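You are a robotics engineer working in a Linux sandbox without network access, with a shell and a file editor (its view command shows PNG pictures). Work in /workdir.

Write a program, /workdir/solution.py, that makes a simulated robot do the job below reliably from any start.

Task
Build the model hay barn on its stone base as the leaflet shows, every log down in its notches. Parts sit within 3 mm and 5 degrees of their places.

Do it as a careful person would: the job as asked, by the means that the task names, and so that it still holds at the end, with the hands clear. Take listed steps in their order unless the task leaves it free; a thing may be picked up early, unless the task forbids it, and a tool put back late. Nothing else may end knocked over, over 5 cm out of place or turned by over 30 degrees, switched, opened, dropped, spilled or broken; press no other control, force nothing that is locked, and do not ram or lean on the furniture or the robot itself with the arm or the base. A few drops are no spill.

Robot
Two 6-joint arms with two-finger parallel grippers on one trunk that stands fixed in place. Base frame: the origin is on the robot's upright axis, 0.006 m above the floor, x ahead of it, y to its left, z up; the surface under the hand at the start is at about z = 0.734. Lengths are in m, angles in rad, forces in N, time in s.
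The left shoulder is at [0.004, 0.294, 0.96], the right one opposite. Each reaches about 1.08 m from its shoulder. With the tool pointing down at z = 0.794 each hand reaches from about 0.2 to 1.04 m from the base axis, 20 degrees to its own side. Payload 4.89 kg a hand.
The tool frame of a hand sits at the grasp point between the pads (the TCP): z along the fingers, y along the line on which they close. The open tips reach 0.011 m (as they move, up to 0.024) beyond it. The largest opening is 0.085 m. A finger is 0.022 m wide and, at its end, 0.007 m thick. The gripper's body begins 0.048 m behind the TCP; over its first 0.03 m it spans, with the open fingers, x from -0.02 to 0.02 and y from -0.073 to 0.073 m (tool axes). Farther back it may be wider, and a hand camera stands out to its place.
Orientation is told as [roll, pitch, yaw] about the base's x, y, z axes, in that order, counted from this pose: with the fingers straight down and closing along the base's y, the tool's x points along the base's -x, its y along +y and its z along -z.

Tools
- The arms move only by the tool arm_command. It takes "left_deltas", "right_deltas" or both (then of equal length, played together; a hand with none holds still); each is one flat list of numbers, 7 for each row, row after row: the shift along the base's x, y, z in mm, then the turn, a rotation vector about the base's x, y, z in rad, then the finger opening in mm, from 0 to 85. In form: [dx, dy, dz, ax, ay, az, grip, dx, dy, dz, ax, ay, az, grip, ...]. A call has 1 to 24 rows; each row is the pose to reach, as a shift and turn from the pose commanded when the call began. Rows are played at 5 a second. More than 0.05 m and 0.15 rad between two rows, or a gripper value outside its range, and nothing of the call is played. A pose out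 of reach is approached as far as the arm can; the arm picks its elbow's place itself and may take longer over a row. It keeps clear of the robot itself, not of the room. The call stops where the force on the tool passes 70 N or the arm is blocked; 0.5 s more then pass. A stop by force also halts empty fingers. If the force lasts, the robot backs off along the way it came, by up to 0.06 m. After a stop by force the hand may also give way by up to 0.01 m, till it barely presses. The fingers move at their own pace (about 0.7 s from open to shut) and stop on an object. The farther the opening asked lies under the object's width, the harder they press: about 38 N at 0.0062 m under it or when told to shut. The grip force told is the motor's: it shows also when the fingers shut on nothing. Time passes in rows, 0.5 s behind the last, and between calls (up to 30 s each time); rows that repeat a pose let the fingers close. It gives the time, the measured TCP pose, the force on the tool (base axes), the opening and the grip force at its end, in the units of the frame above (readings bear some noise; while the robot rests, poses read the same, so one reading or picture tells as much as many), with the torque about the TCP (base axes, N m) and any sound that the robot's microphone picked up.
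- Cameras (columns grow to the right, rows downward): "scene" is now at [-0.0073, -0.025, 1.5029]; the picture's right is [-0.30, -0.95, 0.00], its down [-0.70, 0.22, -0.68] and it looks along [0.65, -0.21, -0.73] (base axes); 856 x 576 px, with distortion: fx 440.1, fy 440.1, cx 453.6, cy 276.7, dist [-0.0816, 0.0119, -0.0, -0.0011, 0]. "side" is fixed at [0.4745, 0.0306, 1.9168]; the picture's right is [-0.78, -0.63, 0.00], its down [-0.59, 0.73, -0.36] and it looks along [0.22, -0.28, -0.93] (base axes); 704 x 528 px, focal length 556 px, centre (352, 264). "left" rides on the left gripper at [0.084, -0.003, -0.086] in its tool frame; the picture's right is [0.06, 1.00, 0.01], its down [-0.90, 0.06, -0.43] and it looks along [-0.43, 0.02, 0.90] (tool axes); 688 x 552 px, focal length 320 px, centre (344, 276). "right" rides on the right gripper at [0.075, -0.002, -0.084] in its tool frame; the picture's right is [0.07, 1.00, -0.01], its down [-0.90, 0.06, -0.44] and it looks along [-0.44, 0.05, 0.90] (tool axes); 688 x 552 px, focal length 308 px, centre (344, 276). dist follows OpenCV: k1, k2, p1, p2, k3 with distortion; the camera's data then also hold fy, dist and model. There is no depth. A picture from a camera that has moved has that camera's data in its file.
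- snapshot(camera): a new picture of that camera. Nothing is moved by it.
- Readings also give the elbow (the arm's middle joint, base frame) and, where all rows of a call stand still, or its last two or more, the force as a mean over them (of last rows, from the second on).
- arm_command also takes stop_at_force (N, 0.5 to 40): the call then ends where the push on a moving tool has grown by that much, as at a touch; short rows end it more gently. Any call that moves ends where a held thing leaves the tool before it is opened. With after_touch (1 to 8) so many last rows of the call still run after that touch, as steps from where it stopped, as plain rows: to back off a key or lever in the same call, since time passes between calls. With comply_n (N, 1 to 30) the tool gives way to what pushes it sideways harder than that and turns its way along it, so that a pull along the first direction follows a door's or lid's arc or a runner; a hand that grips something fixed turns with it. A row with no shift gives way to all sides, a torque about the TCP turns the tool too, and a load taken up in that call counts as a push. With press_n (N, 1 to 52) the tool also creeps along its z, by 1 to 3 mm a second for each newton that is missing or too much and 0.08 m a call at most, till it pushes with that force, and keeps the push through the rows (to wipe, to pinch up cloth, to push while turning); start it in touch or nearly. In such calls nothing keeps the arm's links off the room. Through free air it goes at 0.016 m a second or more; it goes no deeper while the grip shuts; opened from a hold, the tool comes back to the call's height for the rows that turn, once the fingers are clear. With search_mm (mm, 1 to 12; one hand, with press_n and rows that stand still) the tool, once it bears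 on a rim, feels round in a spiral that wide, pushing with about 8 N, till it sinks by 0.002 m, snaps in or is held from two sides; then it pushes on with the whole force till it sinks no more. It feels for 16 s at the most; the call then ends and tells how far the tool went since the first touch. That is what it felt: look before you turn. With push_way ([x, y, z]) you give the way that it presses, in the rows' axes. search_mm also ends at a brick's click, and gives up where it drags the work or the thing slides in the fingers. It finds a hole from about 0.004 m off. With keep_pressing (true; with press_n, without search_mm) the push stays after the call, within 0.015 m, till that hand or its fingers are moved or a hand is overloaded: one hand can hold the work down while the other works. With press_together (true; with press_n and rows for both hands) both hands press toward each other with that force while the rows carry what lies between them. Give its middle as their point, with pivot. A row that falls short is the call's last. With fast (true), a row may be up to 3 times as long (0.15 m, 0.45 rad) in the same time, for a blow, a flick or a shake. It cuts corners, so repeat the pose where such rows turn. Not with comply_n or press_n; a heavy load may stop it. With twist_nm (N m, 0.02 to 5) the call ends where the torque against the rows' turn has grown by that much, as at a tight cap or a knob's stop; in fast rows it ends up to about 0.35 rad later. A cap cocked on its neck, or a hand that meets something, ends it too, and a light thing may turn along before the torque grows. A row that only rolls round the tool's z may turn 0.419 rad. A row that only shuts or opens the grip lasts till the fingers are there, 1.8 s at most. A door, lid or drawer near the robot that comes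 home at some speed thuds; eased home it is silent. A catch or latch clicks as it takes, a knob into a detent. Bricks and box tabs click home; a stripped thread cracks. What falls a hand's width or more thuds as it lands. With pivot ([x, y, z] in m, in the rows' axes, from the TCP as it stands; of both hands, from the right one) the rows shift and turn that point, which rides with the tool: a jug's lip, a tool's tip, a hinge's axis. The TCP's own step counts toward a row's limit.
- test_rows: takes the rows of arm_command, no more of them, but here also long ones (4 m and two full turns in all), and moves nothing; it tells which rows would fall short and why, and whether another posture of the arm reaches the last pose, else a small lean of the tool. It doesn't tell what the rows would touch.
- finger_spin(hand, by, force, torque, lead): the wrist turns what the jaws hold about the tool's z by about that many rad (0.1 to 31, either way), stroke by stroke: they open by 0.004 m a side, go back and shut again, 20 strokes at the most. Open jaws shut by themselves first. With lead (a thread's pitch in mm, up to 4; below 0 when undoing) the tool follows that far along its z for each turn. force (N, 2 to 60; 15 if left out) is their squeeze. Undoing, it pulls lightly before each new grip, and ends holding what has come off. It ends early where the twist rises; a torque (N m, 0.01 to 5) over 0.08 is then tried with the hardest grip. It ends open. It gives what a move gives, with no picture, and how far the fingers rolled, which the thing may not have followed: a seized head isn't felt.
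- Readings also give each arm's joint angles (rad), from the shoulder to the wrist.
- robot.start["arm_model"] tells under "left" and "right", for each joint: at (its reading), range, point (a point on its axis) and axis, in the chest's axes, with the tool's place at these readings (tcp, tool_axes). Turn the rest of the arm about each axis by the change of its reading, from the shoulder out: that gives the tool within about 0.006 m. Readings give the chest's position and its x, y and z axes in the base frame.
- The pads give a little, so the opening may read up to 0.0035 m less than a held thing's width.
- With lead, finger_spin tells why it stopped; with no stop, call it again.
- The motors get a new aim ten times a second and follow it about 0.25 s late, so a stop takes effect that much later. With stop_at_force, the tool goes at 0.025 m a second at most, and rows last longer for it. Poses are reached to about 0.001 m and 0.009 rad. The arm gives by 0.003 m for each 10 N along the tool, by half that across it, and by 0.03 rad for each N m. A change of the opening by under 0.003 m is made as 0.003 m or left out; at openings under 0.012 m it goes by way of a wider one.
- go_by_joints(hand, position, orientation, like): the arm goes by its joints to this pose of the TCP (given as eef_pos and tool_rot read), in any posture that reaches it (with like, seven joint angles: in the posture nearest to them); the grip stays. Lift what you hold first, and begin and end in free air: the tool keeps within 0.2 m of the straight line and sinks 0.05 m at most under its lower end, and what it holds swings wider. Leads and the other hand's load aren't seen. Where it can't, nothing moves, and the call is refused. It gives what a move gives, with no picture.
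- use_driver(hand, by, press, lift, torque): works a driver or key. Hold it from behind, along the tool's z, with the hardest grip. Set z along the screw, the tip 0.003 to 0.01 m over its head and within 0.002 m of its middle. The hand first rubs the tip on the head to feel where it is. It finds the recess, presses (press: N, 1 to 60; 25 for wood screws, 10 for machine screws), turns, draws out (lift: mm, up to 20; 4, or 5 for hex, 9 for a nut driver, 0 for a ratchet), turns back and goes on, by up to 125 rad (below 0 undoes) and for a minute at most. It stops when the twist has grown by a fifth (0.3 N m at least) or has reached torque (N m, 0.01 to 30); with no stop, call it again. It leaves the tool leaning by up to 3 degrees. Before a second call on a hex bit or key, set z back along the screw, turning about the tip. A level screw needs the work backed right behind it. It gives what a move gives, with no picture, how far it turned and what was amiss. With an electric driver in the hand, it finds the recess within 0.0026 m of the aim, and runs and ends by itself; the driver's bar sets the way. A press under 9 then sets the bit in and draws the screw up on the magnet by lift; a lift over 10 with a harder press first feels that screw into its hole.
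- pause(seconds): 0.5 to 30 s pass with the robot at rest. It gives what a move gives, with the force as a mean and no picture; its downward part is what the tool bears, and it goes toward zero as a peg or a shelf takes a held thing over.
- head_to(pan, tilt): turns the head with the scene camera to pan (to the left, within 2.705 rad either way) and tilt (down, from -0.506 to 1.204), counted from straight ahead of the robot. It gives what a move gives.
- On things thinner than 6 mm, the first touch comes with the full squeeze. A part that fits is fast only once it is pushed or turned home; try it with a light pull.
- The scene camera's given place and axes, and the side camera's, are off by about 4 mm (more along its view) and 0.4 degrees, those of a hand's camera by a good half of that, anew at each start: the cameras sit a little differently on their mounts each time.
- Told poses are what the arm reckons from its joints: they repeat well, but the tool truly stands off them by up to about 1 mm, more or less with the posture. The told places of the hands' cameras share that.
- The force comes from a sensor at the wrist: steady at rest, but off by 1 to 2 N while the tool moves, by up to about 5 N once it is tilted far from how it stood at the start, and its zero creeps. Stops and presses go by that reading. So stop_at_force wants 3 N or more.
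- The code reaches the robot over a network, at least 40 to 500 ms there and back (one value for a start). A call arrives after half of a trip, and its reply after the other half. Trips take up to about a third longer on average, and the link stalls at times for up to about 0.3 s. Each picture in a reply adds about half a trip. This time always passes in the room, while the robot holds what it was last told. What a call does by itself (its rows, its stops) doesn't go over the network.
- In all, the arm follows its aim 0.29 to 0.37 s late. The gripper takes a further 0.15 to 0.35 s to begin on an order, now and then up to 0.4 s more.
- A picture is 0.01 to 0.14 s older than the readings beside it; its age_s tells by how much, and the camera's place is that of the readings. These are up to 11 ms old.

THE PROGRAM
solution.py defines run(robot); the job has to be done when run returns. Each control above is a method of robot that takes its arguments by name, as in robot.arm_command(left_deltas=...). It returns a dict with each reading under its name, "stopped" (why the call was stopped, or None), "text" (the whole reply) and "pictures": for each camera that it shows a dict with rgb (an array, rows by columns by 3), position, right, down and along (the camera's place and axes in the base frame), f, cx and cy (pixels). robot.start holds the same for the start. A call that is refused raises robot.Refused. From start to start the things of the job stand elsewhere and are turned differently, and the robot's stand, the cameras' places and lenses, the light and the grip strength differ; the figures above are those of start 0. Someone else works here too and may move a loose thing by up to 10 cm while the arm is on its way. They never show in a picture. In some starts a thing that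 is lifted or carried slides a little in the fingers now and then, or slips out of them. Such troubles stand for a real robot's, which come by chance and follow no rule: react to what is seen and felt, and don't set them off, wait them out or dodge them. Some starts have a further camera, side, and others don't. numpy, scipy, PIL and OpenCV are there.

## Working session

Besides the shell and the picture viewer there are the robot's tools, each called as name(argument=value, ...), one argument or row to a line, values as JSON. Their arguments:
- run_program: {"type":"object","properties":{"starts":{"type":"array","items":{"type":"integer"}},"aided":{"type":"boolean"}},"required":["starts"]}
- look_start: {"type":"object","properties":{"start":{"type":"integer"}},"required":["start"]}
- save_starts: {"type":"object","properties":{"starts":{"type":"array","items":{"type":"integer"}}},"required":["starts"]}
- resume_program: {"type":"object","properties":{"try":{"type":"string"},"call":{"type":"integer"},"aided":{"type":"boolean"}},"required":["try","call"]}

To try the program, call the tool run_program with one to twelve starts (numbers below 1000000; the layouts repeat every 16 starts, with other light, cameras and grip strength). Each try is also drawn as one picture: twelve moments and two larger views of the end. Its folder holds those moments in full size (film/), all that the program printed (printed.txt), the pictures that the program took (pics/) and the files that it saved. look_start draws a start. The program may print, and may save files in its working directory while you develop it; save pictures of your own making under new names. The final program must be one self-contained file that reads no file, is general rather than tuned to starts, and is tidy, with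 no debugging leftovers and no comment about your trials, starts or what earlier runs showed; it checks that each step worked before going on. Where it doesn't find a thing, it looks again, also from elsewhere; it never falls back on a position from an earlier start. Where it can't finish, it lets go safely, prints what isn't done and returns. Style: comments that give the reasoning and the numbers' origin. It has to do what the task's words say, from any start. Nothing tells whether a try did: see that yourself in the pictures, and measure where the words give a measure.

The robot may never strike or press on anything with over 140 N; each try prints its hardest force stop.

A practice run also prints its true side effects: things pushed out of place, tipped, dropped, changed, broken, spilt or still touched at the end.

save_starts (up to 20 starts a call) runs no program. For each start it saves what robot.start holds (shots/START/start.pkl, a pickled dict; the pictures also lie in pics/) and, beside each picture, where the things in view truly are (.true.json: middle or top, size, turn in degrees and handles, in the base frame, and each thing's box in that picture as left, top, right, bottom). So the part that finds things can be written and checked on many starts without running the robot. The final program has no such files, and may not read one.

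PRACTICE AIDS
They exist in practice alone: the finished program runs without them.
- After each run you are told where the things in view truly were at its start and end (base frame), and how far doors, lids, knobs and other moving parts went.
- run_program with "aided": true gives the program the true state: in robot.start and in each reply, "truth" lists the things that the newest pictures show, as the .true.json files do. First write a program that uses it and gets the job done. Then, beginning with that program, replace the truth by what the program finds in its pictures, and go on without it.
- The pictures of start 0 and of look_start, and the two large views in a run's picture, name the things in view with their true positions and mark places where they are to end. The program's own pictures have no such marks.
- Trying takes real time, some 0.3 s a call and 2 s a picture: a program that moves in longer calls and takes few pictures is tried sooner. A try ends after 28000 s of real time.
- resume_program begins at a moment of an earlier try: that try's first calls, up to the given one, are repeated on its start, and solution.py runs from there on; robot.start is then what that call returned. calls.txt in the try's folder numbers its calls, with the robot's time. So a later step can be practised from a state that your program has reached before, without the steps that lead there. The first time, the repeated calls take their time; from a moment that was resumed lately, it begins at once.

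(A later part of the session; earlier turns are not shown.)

View /workdir/v/a.png

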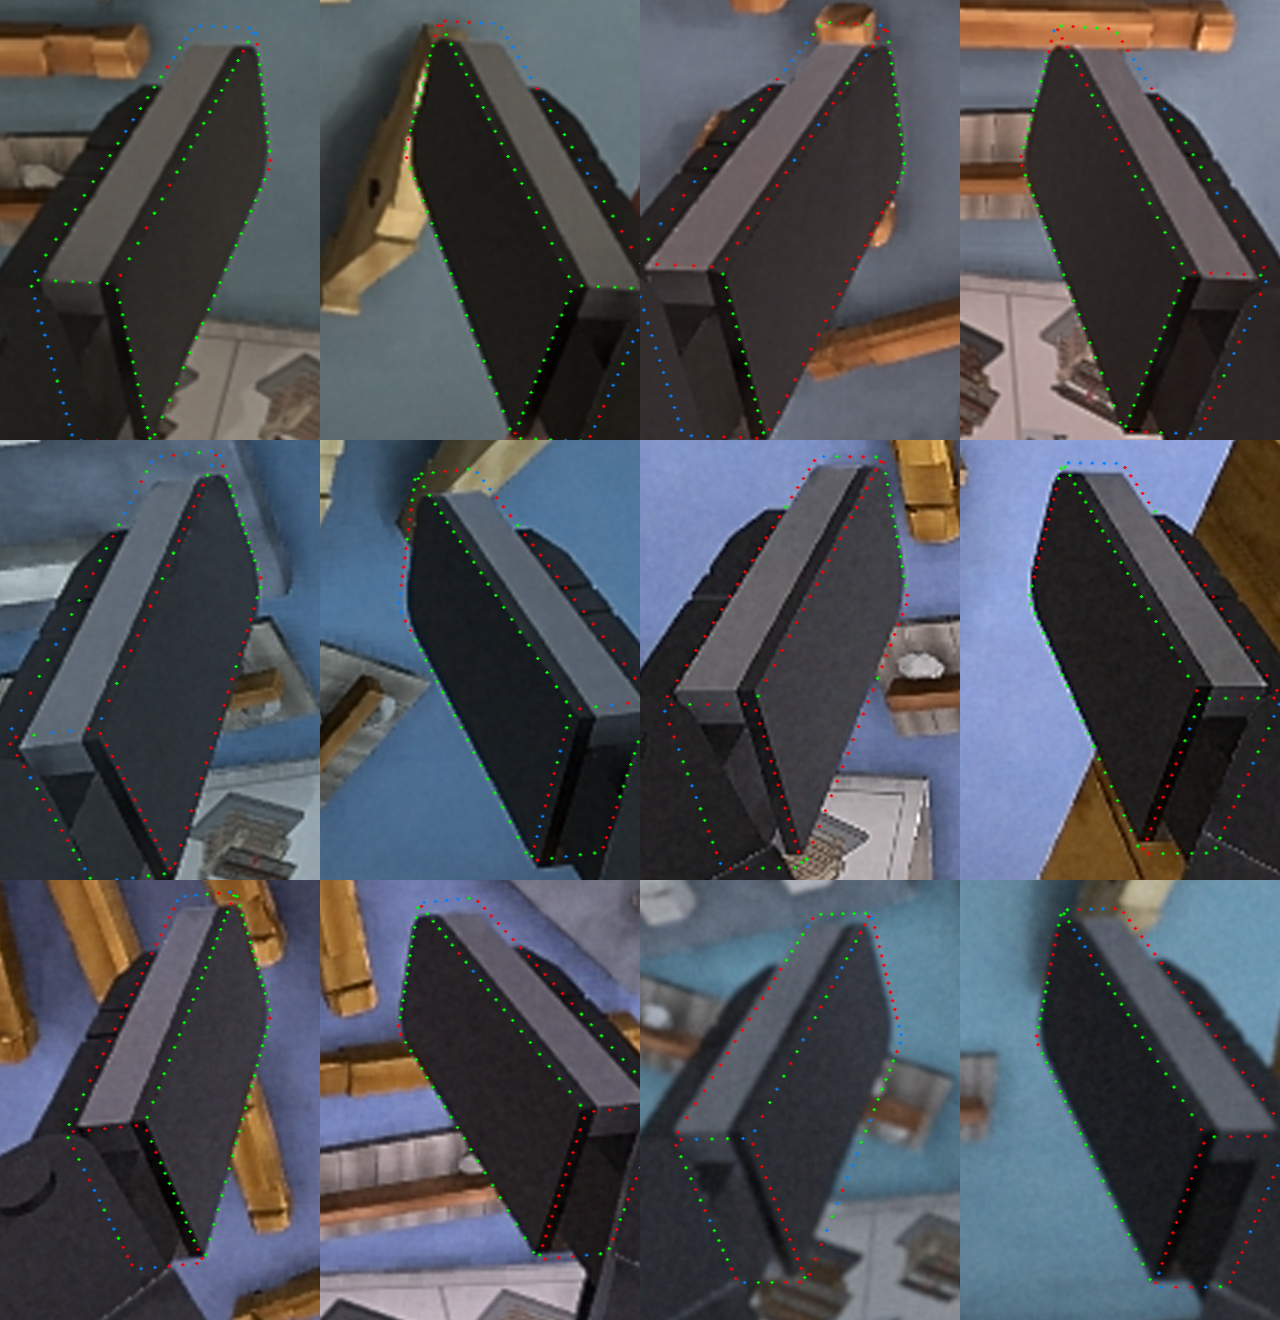

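```bash
cd /workdir && ls . src dev runs v | head -150 && cat src/10_geometry.py
```

```text
.:
dev
ls_start.py
mont.py
pics
plot_layouts.py
runs
shots
solution.py
src
start0
v

dev:
caldata.pkl
dv.py
rect.py
t1.py
t2.py
t3.py
t4.py
t5.py
t6.py
xlib.py

runs:
002_start0
003_start0
005_start16

src:
10_geometry.py
20_vision.py

v:
a.png
b.png
c.png
l.png
lay.png
m1.png
r006_left.png
r049_right.png
r052_right.png
r054_right.png
import itertools
from functools import lru_cache

import cv2
import numpy as np
from numpy.linalg import inv, norm
from scipy.spatial import ConvexHull, cKDTree
from scipy.spatial.transform import Rotation

X, Y, Z = np.eye(3)
DEG = np.pi / 180


# --------------------------------------------------------------------------
# Poses and solids.  Lengths are in mm, angles in rad, poses 4 x 4 matrices.
# --------------------------------------------------------------------------

def pose(place=(0, 0, 0), turn=(0, 0, 0)):
    """The pose with this origin and this rotation vector."""
    T = np.eye(4)
    T[:3, :3] = cv2.Rodrigues(np.asarray(turn, float))[0]
    T[:3, 3] = place
    return T


def turned(axis, angle):
    return pose(turn=axis * angle)


def raised(T, height):
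    return pose(Z * height) @ T


def apply(T, points):
    return points @ T[:3, :3].T + T[:3, 3]


def turn_between(A, B):
    """Rotation vector (base axes) that turns pose A into pose B."""
    return Rotation.from_matrix(B[:3, :3] @ A[:3, :3].T).as_rotvec()


def unit(v):
    return v / (norm(v, axis=-1, keepdims=True) + 1e-12)


class Convex:
    """The convex hull of some corners, with its faces' planes and its plain edges."""

    def __init__(self, corners, wooden=True):
        self.corners, self.wooden = np.array(corners, float), wooden
        hull = ConvexHull(self.corners)
        self.faces = np.unique(hull.equations.round(5) + 0.0, axis=0)
        normals = hull.equations[:, :3]
        self.edges = [np.delete(hull.simplices[i], k)
                      for (i, k), j in np.ndenumerate(hull.neighbors)
                      if i < j and normals[i] @ normals[j] < np.cos(20 * DEG)]


def prism(axis, ends, polygon, wooden=True):
    """A convex polygon drawn out along the x, y or z axis (0, 1, 2)."""
    return Convex(np.vstack([np.insert(np.array(polygon, float), axis, end, axis=1)
                             for end in ends]), wooden)


def block(xs, ys, zs, wooden=True):
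    return Convex(list(itertools.product(xs, ys, zs)), wooden)


class Shape:
    """A union of convex solids, with sample points along the edges that the union really has."""

    def __init__(self, name, solids, spacing=3.0):
        self.name, self.solids = name, solids
        most = max(len(s.faces) for s in solids)
        self.faces = np.array([np.resize(s.faces, (most, 4)) for s in solids])
        self.corners = np.vstack([s.corners for s in solids])
        self.low, self.high = self.corners.min(0), self.corners.max(0)
        self.middle = (self.low + self.high) / 2
        self.radius = norm(self.high - self.middle)
        points, tangents = [], []
        for solid in solids:
            for a, b in solid.corners[np.array(solid.edges)]:
                # Long edges get fewer samples per mm: the short ones alone fix a log lengthwise.
                length = norm(b - a)
                n = int(min(length, 20 + length / 3) / spacing)
                points.append(a + np.outer((np.arange(n) + 0.5) / n, b - a))
                tangents.append(np.tile(unit(b - a), (n, 1)))
        points, tangents = np.vstack(points), np.vstack(tangents)
        # A small ring round a seam lies half in the solid; round a true edge it doesn't.
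        u = unit(np.cross(tangents, [0.31, 0.57, 0.76]))
        angles = np.arange(48) * np.pi / 24
        ring = (u[:, None] * np.cos(angles)[:, None]
                + np.cross(tangents, u)[:, None] * np.sin(angles)[:, None])
        inside = self.distance((points[:, None] + 0.1 * ring).reshape(-1, 3)).reshape(-1, 48) < 1e-4
        share = inside.mean(1)
        keep = (abs(share - 0.5) > 0.07) & (share < 0.95)
        for _, twin in cKDTree(points).query_pairs(0.3):
            keep[twin] = False
        self.points, self.tangents = points[keep], tangents[keep]
        self.inward = unit((ring * inside[..., None]).sum(1))[keep]
        self.half_wedge = np.pi * share[keep]

    def distance(self, points):
        """How far points lie outside (a little too low near corners); negative inside."""
        heights = points @ self.faces[..., :3].reshape(-1, 3).T + self.faces[..., 3].ravel()
        return heights.reshape(len(points), *self.faces.shape[:2]).max(2).min(1)

    def hides(self, eye, points):
        """Which points the solid hides from the eye (all in the shape's own frame)."""
        hidden = np.zeros(len(points), bool)
        rays = points - eye + 1e-9
        a, b = (self.low - eye) / rays, (self.high - eye) / rays
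        near = np.flatnonzero(np.minimum(a, b).max(1) < np.minimum(np.maximum(a, b).min(1), 1))
        if len(near):
            # Shrunk by 0.1 mm, so that a face doesn't hide its own edges.
            height = self.faces[..., :3] @ eye + self.faces[..., 3] + 0.1
            slope = (rays[near] @ self.faces[..., :3].reshape(-1, 3).T).reshape(-1, *height.shape)
            t = -height / (slope + 1e-12)
            enter = np.where(slope < 0, t, 0).max(2)
            leave = np.where(slope >= 0, t, 1).min(2)
            hidden[near] = (enter < leave).any(1)
        return hidden


# --------------------------------------------------------------------------
# The kit.  Sizes are measured on the parts.  Each part has x along its length
# and z = 0 at its underside, and looks the same after half a turn about z.
# --------------------------------------------------------------------------

LOG = 22.0                       # width and height of a log
NOTCH_WIDTH, NOTCH_DEPTH = 22.9, 5.5
END_WALL, SIDE_WALL = 66.0, 44.0  # the walls' middle lines, from the barn's middle
PLATE_TOP, SILL_TOP = 15.0, 32.2
GABLE_TOP = 44.2
ROOF_SLOPE = 22 * DEG
EAVE = np.array([85.0, 14.3])    # on a gable: the corner between its slope and its hook
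BOARD_TOP, POLE_TOP, POLE_WIDTH, PANEL_WIDTH = 6.0, 20.0, 12.0, 76.0
FLAT, POLE_HALF, HOOK, BX, BZ, NC, EF, SW, NW, PR = 7.0, 100.0, 9.0, 1.0, 1.7, 1.0, 4.0, 10.7, 11.0, 0.55


def notched_bar(half_length, notch):
    """The stretches of a bar along x: (full ones, notched ones)."""
    inner, outer = notch - NOTCH_WIDTH / 2, notch + NOTCH_WIDTH / 2
    return ([(-half_length, -outer), (-inner, inner), (outer, half_length)],
            [(-outer, -inner), (inner, outer)])


def log_shape(name, length, notch):
    def octagon(x, half_height, cut, w=LOG / 2):
        return [(x, i * y, LOG / 2 + j * z) for i in (-1, 1) for j in (-1, 1)
                for y, z in ((w, half_height - cut), (w - cut, half_height))]

    h = LOG / 2
    full, necks = notched_bar(length / 2, notch)
    return Shape(name, [Convex(octagon(a, h - BZ, EF) + octagon(a + BX, h, h - FLAT)
                               + octagon(b - BX, h, h - FLAT) + octagon(b, h - BZ, EF)) for a, b in full]
                 + [Convex(octagon(a, h - NOTCH_DEPTH, NC, NW) + octagon(b, h - NOTCH_DEPTH, NC, NW))
                    for a, b in necks])


def gable_shape():
    def slope(x):
        return EAVE[1] + (EAVE[0] - x) * np.tan(ROOF_SLOPE)

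    n = NOTCH_WIDTH / 2
    up = np.array([np.sin(ROOF_SLOPE), np.cos(ROOF_SLOPE)])
    hook = EAVE + HOOK * up
    stretches = [(n, SIDE_WALL - n, 0), (SIDE_WALL - n, SIDE_WALL + n, NOTCH_DEPTH),
                 (SIDE_WALL + n, EAVE[0], 0)]
    half = [[(a, foot), (b, foot), (b, slope(b)), (a, slope(a))] for a, b, foot in stretches]
    half.append([(EAVE[0], 0), (95, 0), (95, slope(95) + HOOK / up[1]), hook, EAVE])
    h = LOG / 2
    return Shape("gable", [block((-n, n), (-h, h), (0, GABLE_TOP - NOTCH_DEPTH))]
                 + [prism(1, (-h, h), np.array(p) * (side, 1)) for p in half for side in (-1, 1)])


def panel_shape():
    w, p = PANEL_WIDTH / 2, POLE_WIDTH / 2
    return Shape("roof panel", [block((-107.5, 107.5), (-w, w), (0, BOARD_TOP), wooden=False),
                                block((-POLE_HALF, POLE_HALF), (-p, p), (BOARD_TOP, POLE_TOP))])


def base_shape():
    full, notches = notched_bar(95, END_WALL)
    solids = [block((-125 + PR, 125 - PR), (-90 + PR, 90 - PR), (0, PLATE_TOP), wooden=False)]
    for y in (-SIDE_WALL, SIDE_WALL):
        ys = (y - SW, y + SW)
        solids += [prism(1, ys, [(a, PLATE_TOP), (a, SILL_TOP - BZ), (a + BX, SILL_TOP),
                                 (b - BX, SILL_TOP), (b, SILL_TOP - BZ), (b, PLATE_TOP)], wooden=False)
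                   for a, b in full]
        solids += [block(xs, ys, (PLATE_TOP, SILL_TOP - NOTCH_DEPTH), wooden=False) for xs in notches]
    return Shape("stone base", solids)


SHORT = log_shape("short log", 140, SIDE_WALL)
LONG = log_shape("long log", 190, END_WALL)
GABLE, PANEL, BASE = gable_shape(), panel_shape(), base_shape()


def tip_reach(opening):
    """How far the fingertips stand out beyond the TCP (felt on a table top)."""
    return float(np.interp(opening, [12, 22, 30, 40, 60, 85], [24.5, 24.2, 23.7, 22.5, 19, 11]))


@lru_cache(maxsize=None)
def hand_shape(opening):
    """The gripper with its camera and wrist in the tool frame, from its outline in pictures."""
    gap, tip = opening / 2, tip_reach(opening)
    elbow = 62 + opening / 8
    solids = [block((-16, 16), (-42, 42), (-100, -66)), block((-16, 16), (-24, 24), (-66, -48)),
              block((-38, 38), (-38, 38), (-200, -98)), block((-56, -28), (-18, 18), (-120, -80)),
              block((55, 102), (-18, 18), (-125, -82)), block((-52, 52), (-52, 52), (-300, -190))]
    for s in (-1, 1):
        def across(points):
            return np.array(points) * (s, 1)
        solids += [
            block((-11, 11), (s * gap, s * (gap + 7.5)), (tip - 7, tip)),
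            block((-11, 11), (s * gap, s * (gap + 13.5)), (tip - 39, tip - 7)),
            prism(0, (-14, 14), across([(gap, tip - 39), (gap + 14, tip - 39), (gap + 30, tip - 46),
                                      (gap + 32, tip - 60), (gap, tip - 60)])),
            prism(0, (-20, 20), across([(gap, tip - 60), (gap + 14, tip - 60), (20, -84), (6, -84)])),
            prism(0, (-12, 12), across([(gap + 18, tip - 50), (gap + 30, tip - 46),
                                      (elbow, tip - 97), (elbow - 12, tip - 103)]))]
    return Shape("hand", solids, spacing=4.0)
```

```bash
cd /workdir && cat src/20_vision.py && cat dev/dv.py && cat dev/xlib.py && cat dev/t6.py
```

```text
# --------------------------------------------------------------------------
# Pictures, and fitting a shape's edges to them
# --------------------------------------------------------------------------

def camera_pose(picture):
    T = pose(np.asarray(picture["position"]) * 1000)
    axes = np.column_stack([picture[k] for k in ("right", "down", "along")])
    T[:3, :3] = Rotation.from_matrix(axes).as_matrix()
    return T


def sample(image, pixels):
    """The image at sub-pixel places (an array of shape rows x columns x 2)."""
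    return cv2.remap(image, pixels.astype(np.float32), None, cv2.INTER_LINEAR,
                     borderMode=cv2.BORDER_REPLICATE)


class View:
    """A picture with its camera's pose; `clear` marks what the hand itself doesn't cover."""

    def __init__(self, picture, camera, white=(1, 1, 1), tool=None, opening=85):
        self.picture, self.camera, self.tool = picture, camera, tool
        self.rgb = (picture["rgb"] / np.asarray(white)).astype(np.float32)
        soft = cv2.GaussianBlur(self.rgb, (0, 0), 0.8)
        self.light = soft.mean(2)
        # Red minus blue over brightness hardly changes in shade: it is below 0 on
        # the blue table, near 0 on stone, 0.2 on a gable and 0.35 on a log.
        self.warmth = (soft[..., 0] - soft[..., 2]) / (3 * self.light + 20)
        self.clear = np.ones(self.light.shape, bool)
        if tool is not None:
            cover = self.outline(hand_shape(round(opening)), tool)
            self.clear = cv2.dilate(cover.astype(np.uint8), np.ones((7, 7), np.uint8)) == 0

    def project(self, points):
        """Pixels of base-frame points; those behind the camera land far outside."""
        p = self.picture
        q = (points - self.camera[:3, 3]) @ self.camera[:3, :3]
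        x, y = np.moveaxis(q[..., :2] / np.maximum(q[..., 2:], 1.0), -1, 0)
        if p.get("dist") is not None:
            k1, k2, p1, p2, k3 = p["dist"]
            r2 = np.minimum(x * x + y * y, 3.0)
            k = 1 + r2 * (k1 + r2 * (k2 + r2 * k3))
            x, y = (x * k + 2 * p1 * x * y + p2 * (r2 + 2 * x * x),
                    y * k + 2 * p2 * x * y + p1 * (r2 + 2 * y * y))
        return np.stack([p["cx"] - 0.5 + p["f"] * x, p["cy"] - 0.5 + p.get("fy", p["f"]) * y], -1)

    def shows(self, pixels, border=4):
        rows, columns = self.clear.shape
        u, v = np.moveaxis(np.rint(pixels).astype(int), -1, 0)
        inside = (u >= border) & (u < columns - border) & (v >= border) & (v < rows - border)
        return inside & self.clear[v.clip(0, rows - 1), u.clip(0, columns - 1)]

    def outline(self, shape, T, only_wood=False):
        """Mask of the pixels that a shape covers."""
        mask = np.zeros(self.light.shape, np.uint8)
        for solid in shape.solids:
            corners = apply(T, solid.corners)
            ahead = (corners - self.camera[:3, 3]) @ self.camera[:3, 2] > 5
            if ahead.all() and (solid.wooden or not only_wood):
                hull = cv2.convexHull(np.rint(self.project(corners) * 8).astype(np.int32))
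                cv2.fillConvexPoly(mask, hull, 1, shift=3)
        return mask > 0

    def edges(self, shape, T, others=()):
        """The shape's edge samples in sight: their indices, pixels, image normals
        (pointing out of the solid) and whether the solid ends there as seen from here."""
        eye = self.camera[:3, 3]
        world = apply(T, shape.points)
        index = np.flatnonzero(self.shows(self.project(world)))
        for solid, place in [(shape, T), *others]:
            back = inv(place)
            index = index[~solid.hides(apply(back, eye), apply(back, world[index]))]
        world = world[index]
        tangent, inward = shape.tangents[index] @ T[:3, :3].T, shape.inward[index] @ T[:3, :3].T
        pixels = self.project(world)
        normals = unit((self.project(world + tangent) - pixels)[:, ::-1] * (1, -1))
        normals *= np.where(((self.project(world + inward) - pixels) * normals).sum(1) > 0, -1, 1)[:, None]
        sideways = abs((unit(np.cross(world - eye, tangent)) * inward).sum(1))
        wedge = shape.half_wedge[index]
        rim = (wedge < np.pi / 2) & (sideways > np.sin(wedge - 0.04))
        # Edges under 3 px apart melt into one in the picture; the rim is then the one that shows.
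        keep = np.ones(len(index), bool)
        if len(index) > 1:
            i, j = cKDTree(pixels).query_pairs(12, output_type="ndarray").T
            melt = ((abs(((pixels[i] - pixels[j]) * normals[i]).sum(1)) < 3)
                    & (abs((normals[i] * normals[j]).sum(1)) > 0.95)
                    & (norm(np.cross(world[i] - world[j], tangent[i]), axis=1) > 0.5))
            keep[np.concatenate([i[melt], j[melt]])] = False
        keep |= rim
        return index[keep], pixels[keep], normals[keep], rim[keep]

    def match(self, shape, T, reach, others=(), by_colour=False):
        """Search `reach` pixels to each side of the shape's edges for the picture's edges.
        by_colour looks only for the warm-to-cool step at the rim, which shadows can't fake."""
        index, pixels, normals, rim = self.edges(shape, T, others)
        if by_colour:
            index, pixels, normals = index[rim], pixels[rim], normals[rim]
        if not len(index):
            return Match(self, np.zeros((0, 3)), np.zeros((0, 2)), np.zeros(0), np.zeros(0))
        steps = np.arange(-reach - 1, reach + 1.1, 0.5)
        line = pixels[:, None] + normals[:, None] * steps[:, None]
        along = (normals[:, ::-1] * (1, -1))[:, None]
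        image = self.warmth if by_colour else self.rgb
        profile = np.mean([sample(image, line + k * along) for k in (-2, -1, 0, 1, 2)], 0)
        change = profile[:, :-2] - profile[:, 2:]
        # Scaled so that 1 is a plain edge, about ten times the cameras' grain.
        if by_colour:
            strength = np.maximum(change, 0) / 0.03
        else:
            strength = norm(change, axis=2) / (0.12 * profile.mean((1, 2))[:, None] + 4)
        left, mid, right = strength[:, :-2], strength[:, 1:-1], strength[:, 2:]
        steps = steps[2:-2]
        peaks = np.where((mid >= left) & (mid > right), mid, 0)
        best = np.arange(len(index)), (peaks * np.exp(-(steps / reach) ** 2)).argmax(1)
        bend = np.maximum(2 * mid[best] - left[best] - right[best], 1e-6)
        offset = steps[best[1]] + (0.25 * (right[best] - left[best]) / bend).clip(-0.25, 0.25)
        weight = ((peaks[best] - 0.15) / 0.85).clip(0, 1)
        return Match(self, shape.points[index], normals, (pixels * normals).sum(1) + offset, weight)


class Match:
    """Edge samples of a shape, and the lines in one picture on which they were found."""

    def __init__(self, view, points, normals, levels, weight):
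        self.view, self.points, self.normals = view, points, normals
        self.levels, self.weight = levels, weight

    def misses(self, T):
        return (self.view.project(apply(T, self.points)) * self.normals).sum(1) - self.levels


def solve(misses, weight, spread, cutoff, start=None):
    """Robust least squares for parameters that are known beforehand to within `spread`.
    Misses of over `cutoff` pixels count as the wrong edge."""
    spread = np.asarray(spread, float)
    x = np.zeros(len(spread)) if start is None else start / spread
    for _ in range(3):
        r = misses(x * spread)
        J = np.column_stack([(misses((x + 1e-3 * e) * spread) - r) * 1e3 for e in np.eye(len(x))])
        # Neighbouring samples err alike, so each counts as if it were good to only 1 px.
        w = weight * np.maximum(1 - (r / cutoff) ** 2, 0) ** 2
        x = x - np.linalg.solve(J.T @ (J * w[:, None]) + np.eye(len(x)), J.T @ (w * r) + x)
    return x * spread


def nudged(T, x):
    return T @ pose(x[:3], x[3:6])


def fit(views, pieces, T, spread, others=(), colour_reach=(), reach=(3, 2)):
    """Fit the pose T of a rigid group of (shape, pose in the group) to the views.
    `spread` tells how well T is known: along and about its own x, y and z.
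    Returns the pose and the share of the edges in sight that the pictures bear out."""
    x, support = np.zeros(6), 0.0
    for r, by_colour in [(r, True) for r in colour_reach] + [(r, False) for r in reach]:
        placed = [(shape, nudged(T, x) @ inner) for shape, inner in pieces]
        found = [(view.match(*placed[i], r, [*others, *placed[:i], *placed[i + 1:]], by_colour), inner)
                 for view in views for i, (_, inner) in enumerate(pieces)]
        weight = np.concatenate([m.weight for m, _ in found])
        if len(weight) < 15:
            return T, 0.0

        def misses(x):
            moved = nudged(T, x)
            return np.concatenate([m.misses(moved @ inner) for m, inner in found])

        x = solve(misses, weight, spread, 1.2 * r if by_colour else 0.8 * r, x)
        support = float(np.mean((abs(misses(x)) < 0.9) * np.minimum(4 * weight, 1)))
    return nudged(T, x), support


def best_of(view, pieces, T, moves, others=()):
    """Of the poses T @ move, the one whose edges lie best on the picture's.  This coarse
    search keeps `fit` from settling on a neighbouring, parallel edge."""
    soft = cv2.GaussianBlur(view.rgb, (0, 0), 1.2)
    scale = 0.4 * soft.mean(2, keepdims=True) + 12
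    du, dv = (cv2.Sobel(soft, cv2.CV_32F, *order) / scale for order in ((1, 0), (0, 1)))
    poses = T @ np.asarray(moves)
    placed = [(shape, T @ inner) for shape, inner in pieces]
    score = np.zeros(len(poses))
    for i, (shape, inner) in enumerate(pieces):
        index, _, normals, _ = view.edges(*placed[i], [*others, *placed[:i], *placed[i + 1:]])
        if len(index):
            points = apply(inner, shape.points[index])
            pixels = view.project(points @ poses[:, :3, :3].transpose(0, 2, 1) + poses[:, None, :3, 3])
            across = sample(du, pixels) * normals[:, :1] + sample(dv, pixels) * normals[:, 1:]
            score += (np.tanh(norm(across, axis=2)) * view.shows(pixels)).sum(1)
    return poses[score.argmax()]


def grid(*ranges):
    """Small moves along and about x, y and z, each range given as (farthest, step)."""
    axes = [np.arange(-far, far + step / 2, step) if far else [0.0] for far, step in ranges]
    return [nudged(np.eye(4), np.pad(x, (0, 6 - len(x)))) for x in itertools.product(*axes)]
import glob, json, pickle, sys, os, time
exec(''.join(open(f).read() for f in sorted(glob.glob('/workdir/src/*.py'))))
np.set_printoptions(precision=2,suppress=True,linewidth=170)
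def loadpk(f):
    return list(pickle.load(open(f,'rb'))['pictures'].items())[0]
def loadpng(f):
    p=json.load(open(f[:-4]+'.json')); p['rgb']=cv2.imread(f)[...,::-1].copy(); return p
def toolT(d,h):
    T=pose(np.array(d[h+'_eef_pos'])*1000); T[:3,:3]=Rotation.from_euler('xyz',d[h+'_tool_rot']).as_matrix()@np.diag([-1.,1,-1]); return T
def mounts(s):
    d=pickle.load(open(f'/workdir/shots/{s}/start.pkl','rb'))
    return {h:inv(toolT(d,h))@camera_pose(d['pictures'][h]) for h in ('left','right')}
def mkview(p,mount,opening=85):
    C=camera_pose(p); return View(p,C,tool=C@inv(mount),opening=opening)
def draw(view,items,scale=2,res=True):
    im=cv2.resize(view.picture['rgb'][...,::-1],None,fx=scale,fy=scale,interpolation=cv2.INTER_CUBIC)
    cs,_=cv2.findContours(cv2.resize((~view.clear).astype(np.uint8),None,fx=scale,fy=scale,interpolation=0),cv2.RETR_LIST,cv2.CHAIN_APPROX_SIMPLE)
    cv2.drawContours(im,cs,-1,(255,0,255),1)
    for i,(s,T) in enumerate(items):
        m=view.match(s,T,2,items[:i]+items[i+1:]); r=m.misses(T)
        for q,e,w in zip(view.project(apply(T,m.points)),r,m.weight):
            cv2.circle(im,tuple(np.rint(((q+.5)*scale-.5)*8).astype(int).tolist()),8 if scale>1 else 4,(255,128,0) if w<.1 else (0,255,0) if abs(e)<.9 else (0,0,255),-1,cv2.LINE_AA,3)
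    return im
def flatpose(x,y,z,yaw): return pose((x,y,z),Z*yaw*DEG)
def desc(T): return np.r_[T[:3,3],Rotation.from_matrix(T[:3,:3]).as_euler('xyz',degrees=True)]
SH={'short log':SHORT,'long log':LONG,'gable':GABLE,'roof panel':PANEL,'barn base':BASE}
def truth(s):
    th={}
    for f in glob.glob(f'/workdir/shots/{s}/pics/*.true.json'):
        for t in json.load(open(f))['things']: th[(t['name'],tuple(t['centre']))]=t
    return [(SH[t['name']],flatpose(t['centre'][0]*1000,t['centre'][1]*1000,t['foot_top_z'][0]*1000,t['yaw'])) for t in th.values()]
STARTS=sorted(int(x) for x in os.listdir('/workdir/shots'))
import numpy as np, cv2, pickle, time
from scipy.spatial.transform import Rotation as Rot
R0=np.diag([-1.,1,-1])
def rpy(r,p,y): return Rot.from_euler('xyz',[r,p,y]).as_matrix()@R0
class Arm:
    def __init__(s,robot,h):
        s.r=robot;s.h=h;d=robot.start
        s.p=np.array(d[h+'_eef_pos']);s.R=rpy(*d[h+'_tool_rot']);s.g=min(85,d[h+'_grip_width']*1000);s.last=d
    def move(s,p=None,R=None,g=None,step=.045,rstep=.14,**kw):
        p=s.p if p is None else np.array(p,float);R=s.R if R is None else R
        if g is not None:s.g=g
        while True:
            dp=p-s.p;rv=Rot.from_matrix(R@s.R.T).as_rotvec()
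            n=max(1,int(np.ceil(max(np.linalg.norm(dp)/step,np.linalg.norm(rv)/rstep))));m=min(n,24)
            rows=[]
            for i in range(1,m+1): rows+=list(dp*i/n*1000)+list(rv*i/n)+[s.g]
            d=s.r.arm_command(**{s.h+'_deltas':[float(x) for x in rows]},**kw);s.last=d
            s.p=s.p+dp*m/n;s.R=Rot.from_rotvec(rv*m/n).as_matrix()@s.R
            e=np.array(d[s.h+'_eef_pos'])-s.p
            if d['stopped'] or np.linalg.norm(e)>.003:
                s.p=np.array(d[s.h+'_eef_pos']);s.R=rpy(*d[s.h+'_tool_rot']);return d
            if m==n:return d
def snap(robot,cam,name):
    d=robot.snapshot(camera=cam);pickle.dump(d,open(name+'.pkl','wb'));return d
exec(open('/workdir/dev/dv.py').read())
G=globals()
PA,PB,PT,PL,PW,PG=1.3,7.5,11.0,37.5,11.0,0.0
def pads(op=85.3):
    g=op/2
    return Shape('pads',[block((-PW,PW),(s*(g+PG),s*(g+PB)),(PT-PL,PT)) for s in (-1,1)],1.5)
def strips(op=85.3):
    g=op/2
    return Shape('pads',[block((PW-.3,PW+.01),(s*(g+PA),s*(g+PB)),(PT-PL,PT-3)) for s in (-1,1)],1.5)
data=[]
for s in STARTS:
    M=mounts(s);th=truth(s)
    for h in ('left','right'):
        p=loadpng(f'shots/{s}/pics/000_{h}.png');C=camera_pose(p);tool=C@inv(M[h]);v=mkview(p,M[h])
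        ws=[(sh,inv(tool)@T) for sh,T in th if sh in (SHORT,LONG,GABLE)]
        F,sup=fit([v],ws,tool,[4,4,4,.006,.006,.006],colour_reach=(6,4,3),reach=())
        F,sup=fit([v],[(sh,inv(tool)@T) for sh,T in th],F,[4,4,4,.004,.004,.004],reach=(2,1.5))
        data.append((s,h,p,tool,inv(tool)@F,sup))
pickle.dump(data,open('dev/caldata.pkl','wb'))
e=np.array([desc(d[4]) for d in data]);print(e.mean(0),e.std(0),abs(e).max(0),np.percentile([d[5] for d in data],[0,10,50]))
ims=[]
for s,h,p,tool,E,sup in data[:3]+data[32:34]+data[60:61]:
    v=View(p,camera_pose(p));P=pads()
    im=draw(v,[(P,tool@E)],3)
    for sg in (-1,1):
        c=(v.project(apply(tool,np.array([3,sg*45,-9])))*3).astype(int)
        ims.append(np.pad(im,((200,200),(200,200),(0,0)))[c[1]:c[1]+440,c[0]+40:c[0]+360])
cv2.imwrite('v/a.png',np.vstack([np.hstack(ims[i:i+4]) for i in (0,4,8)]))
```

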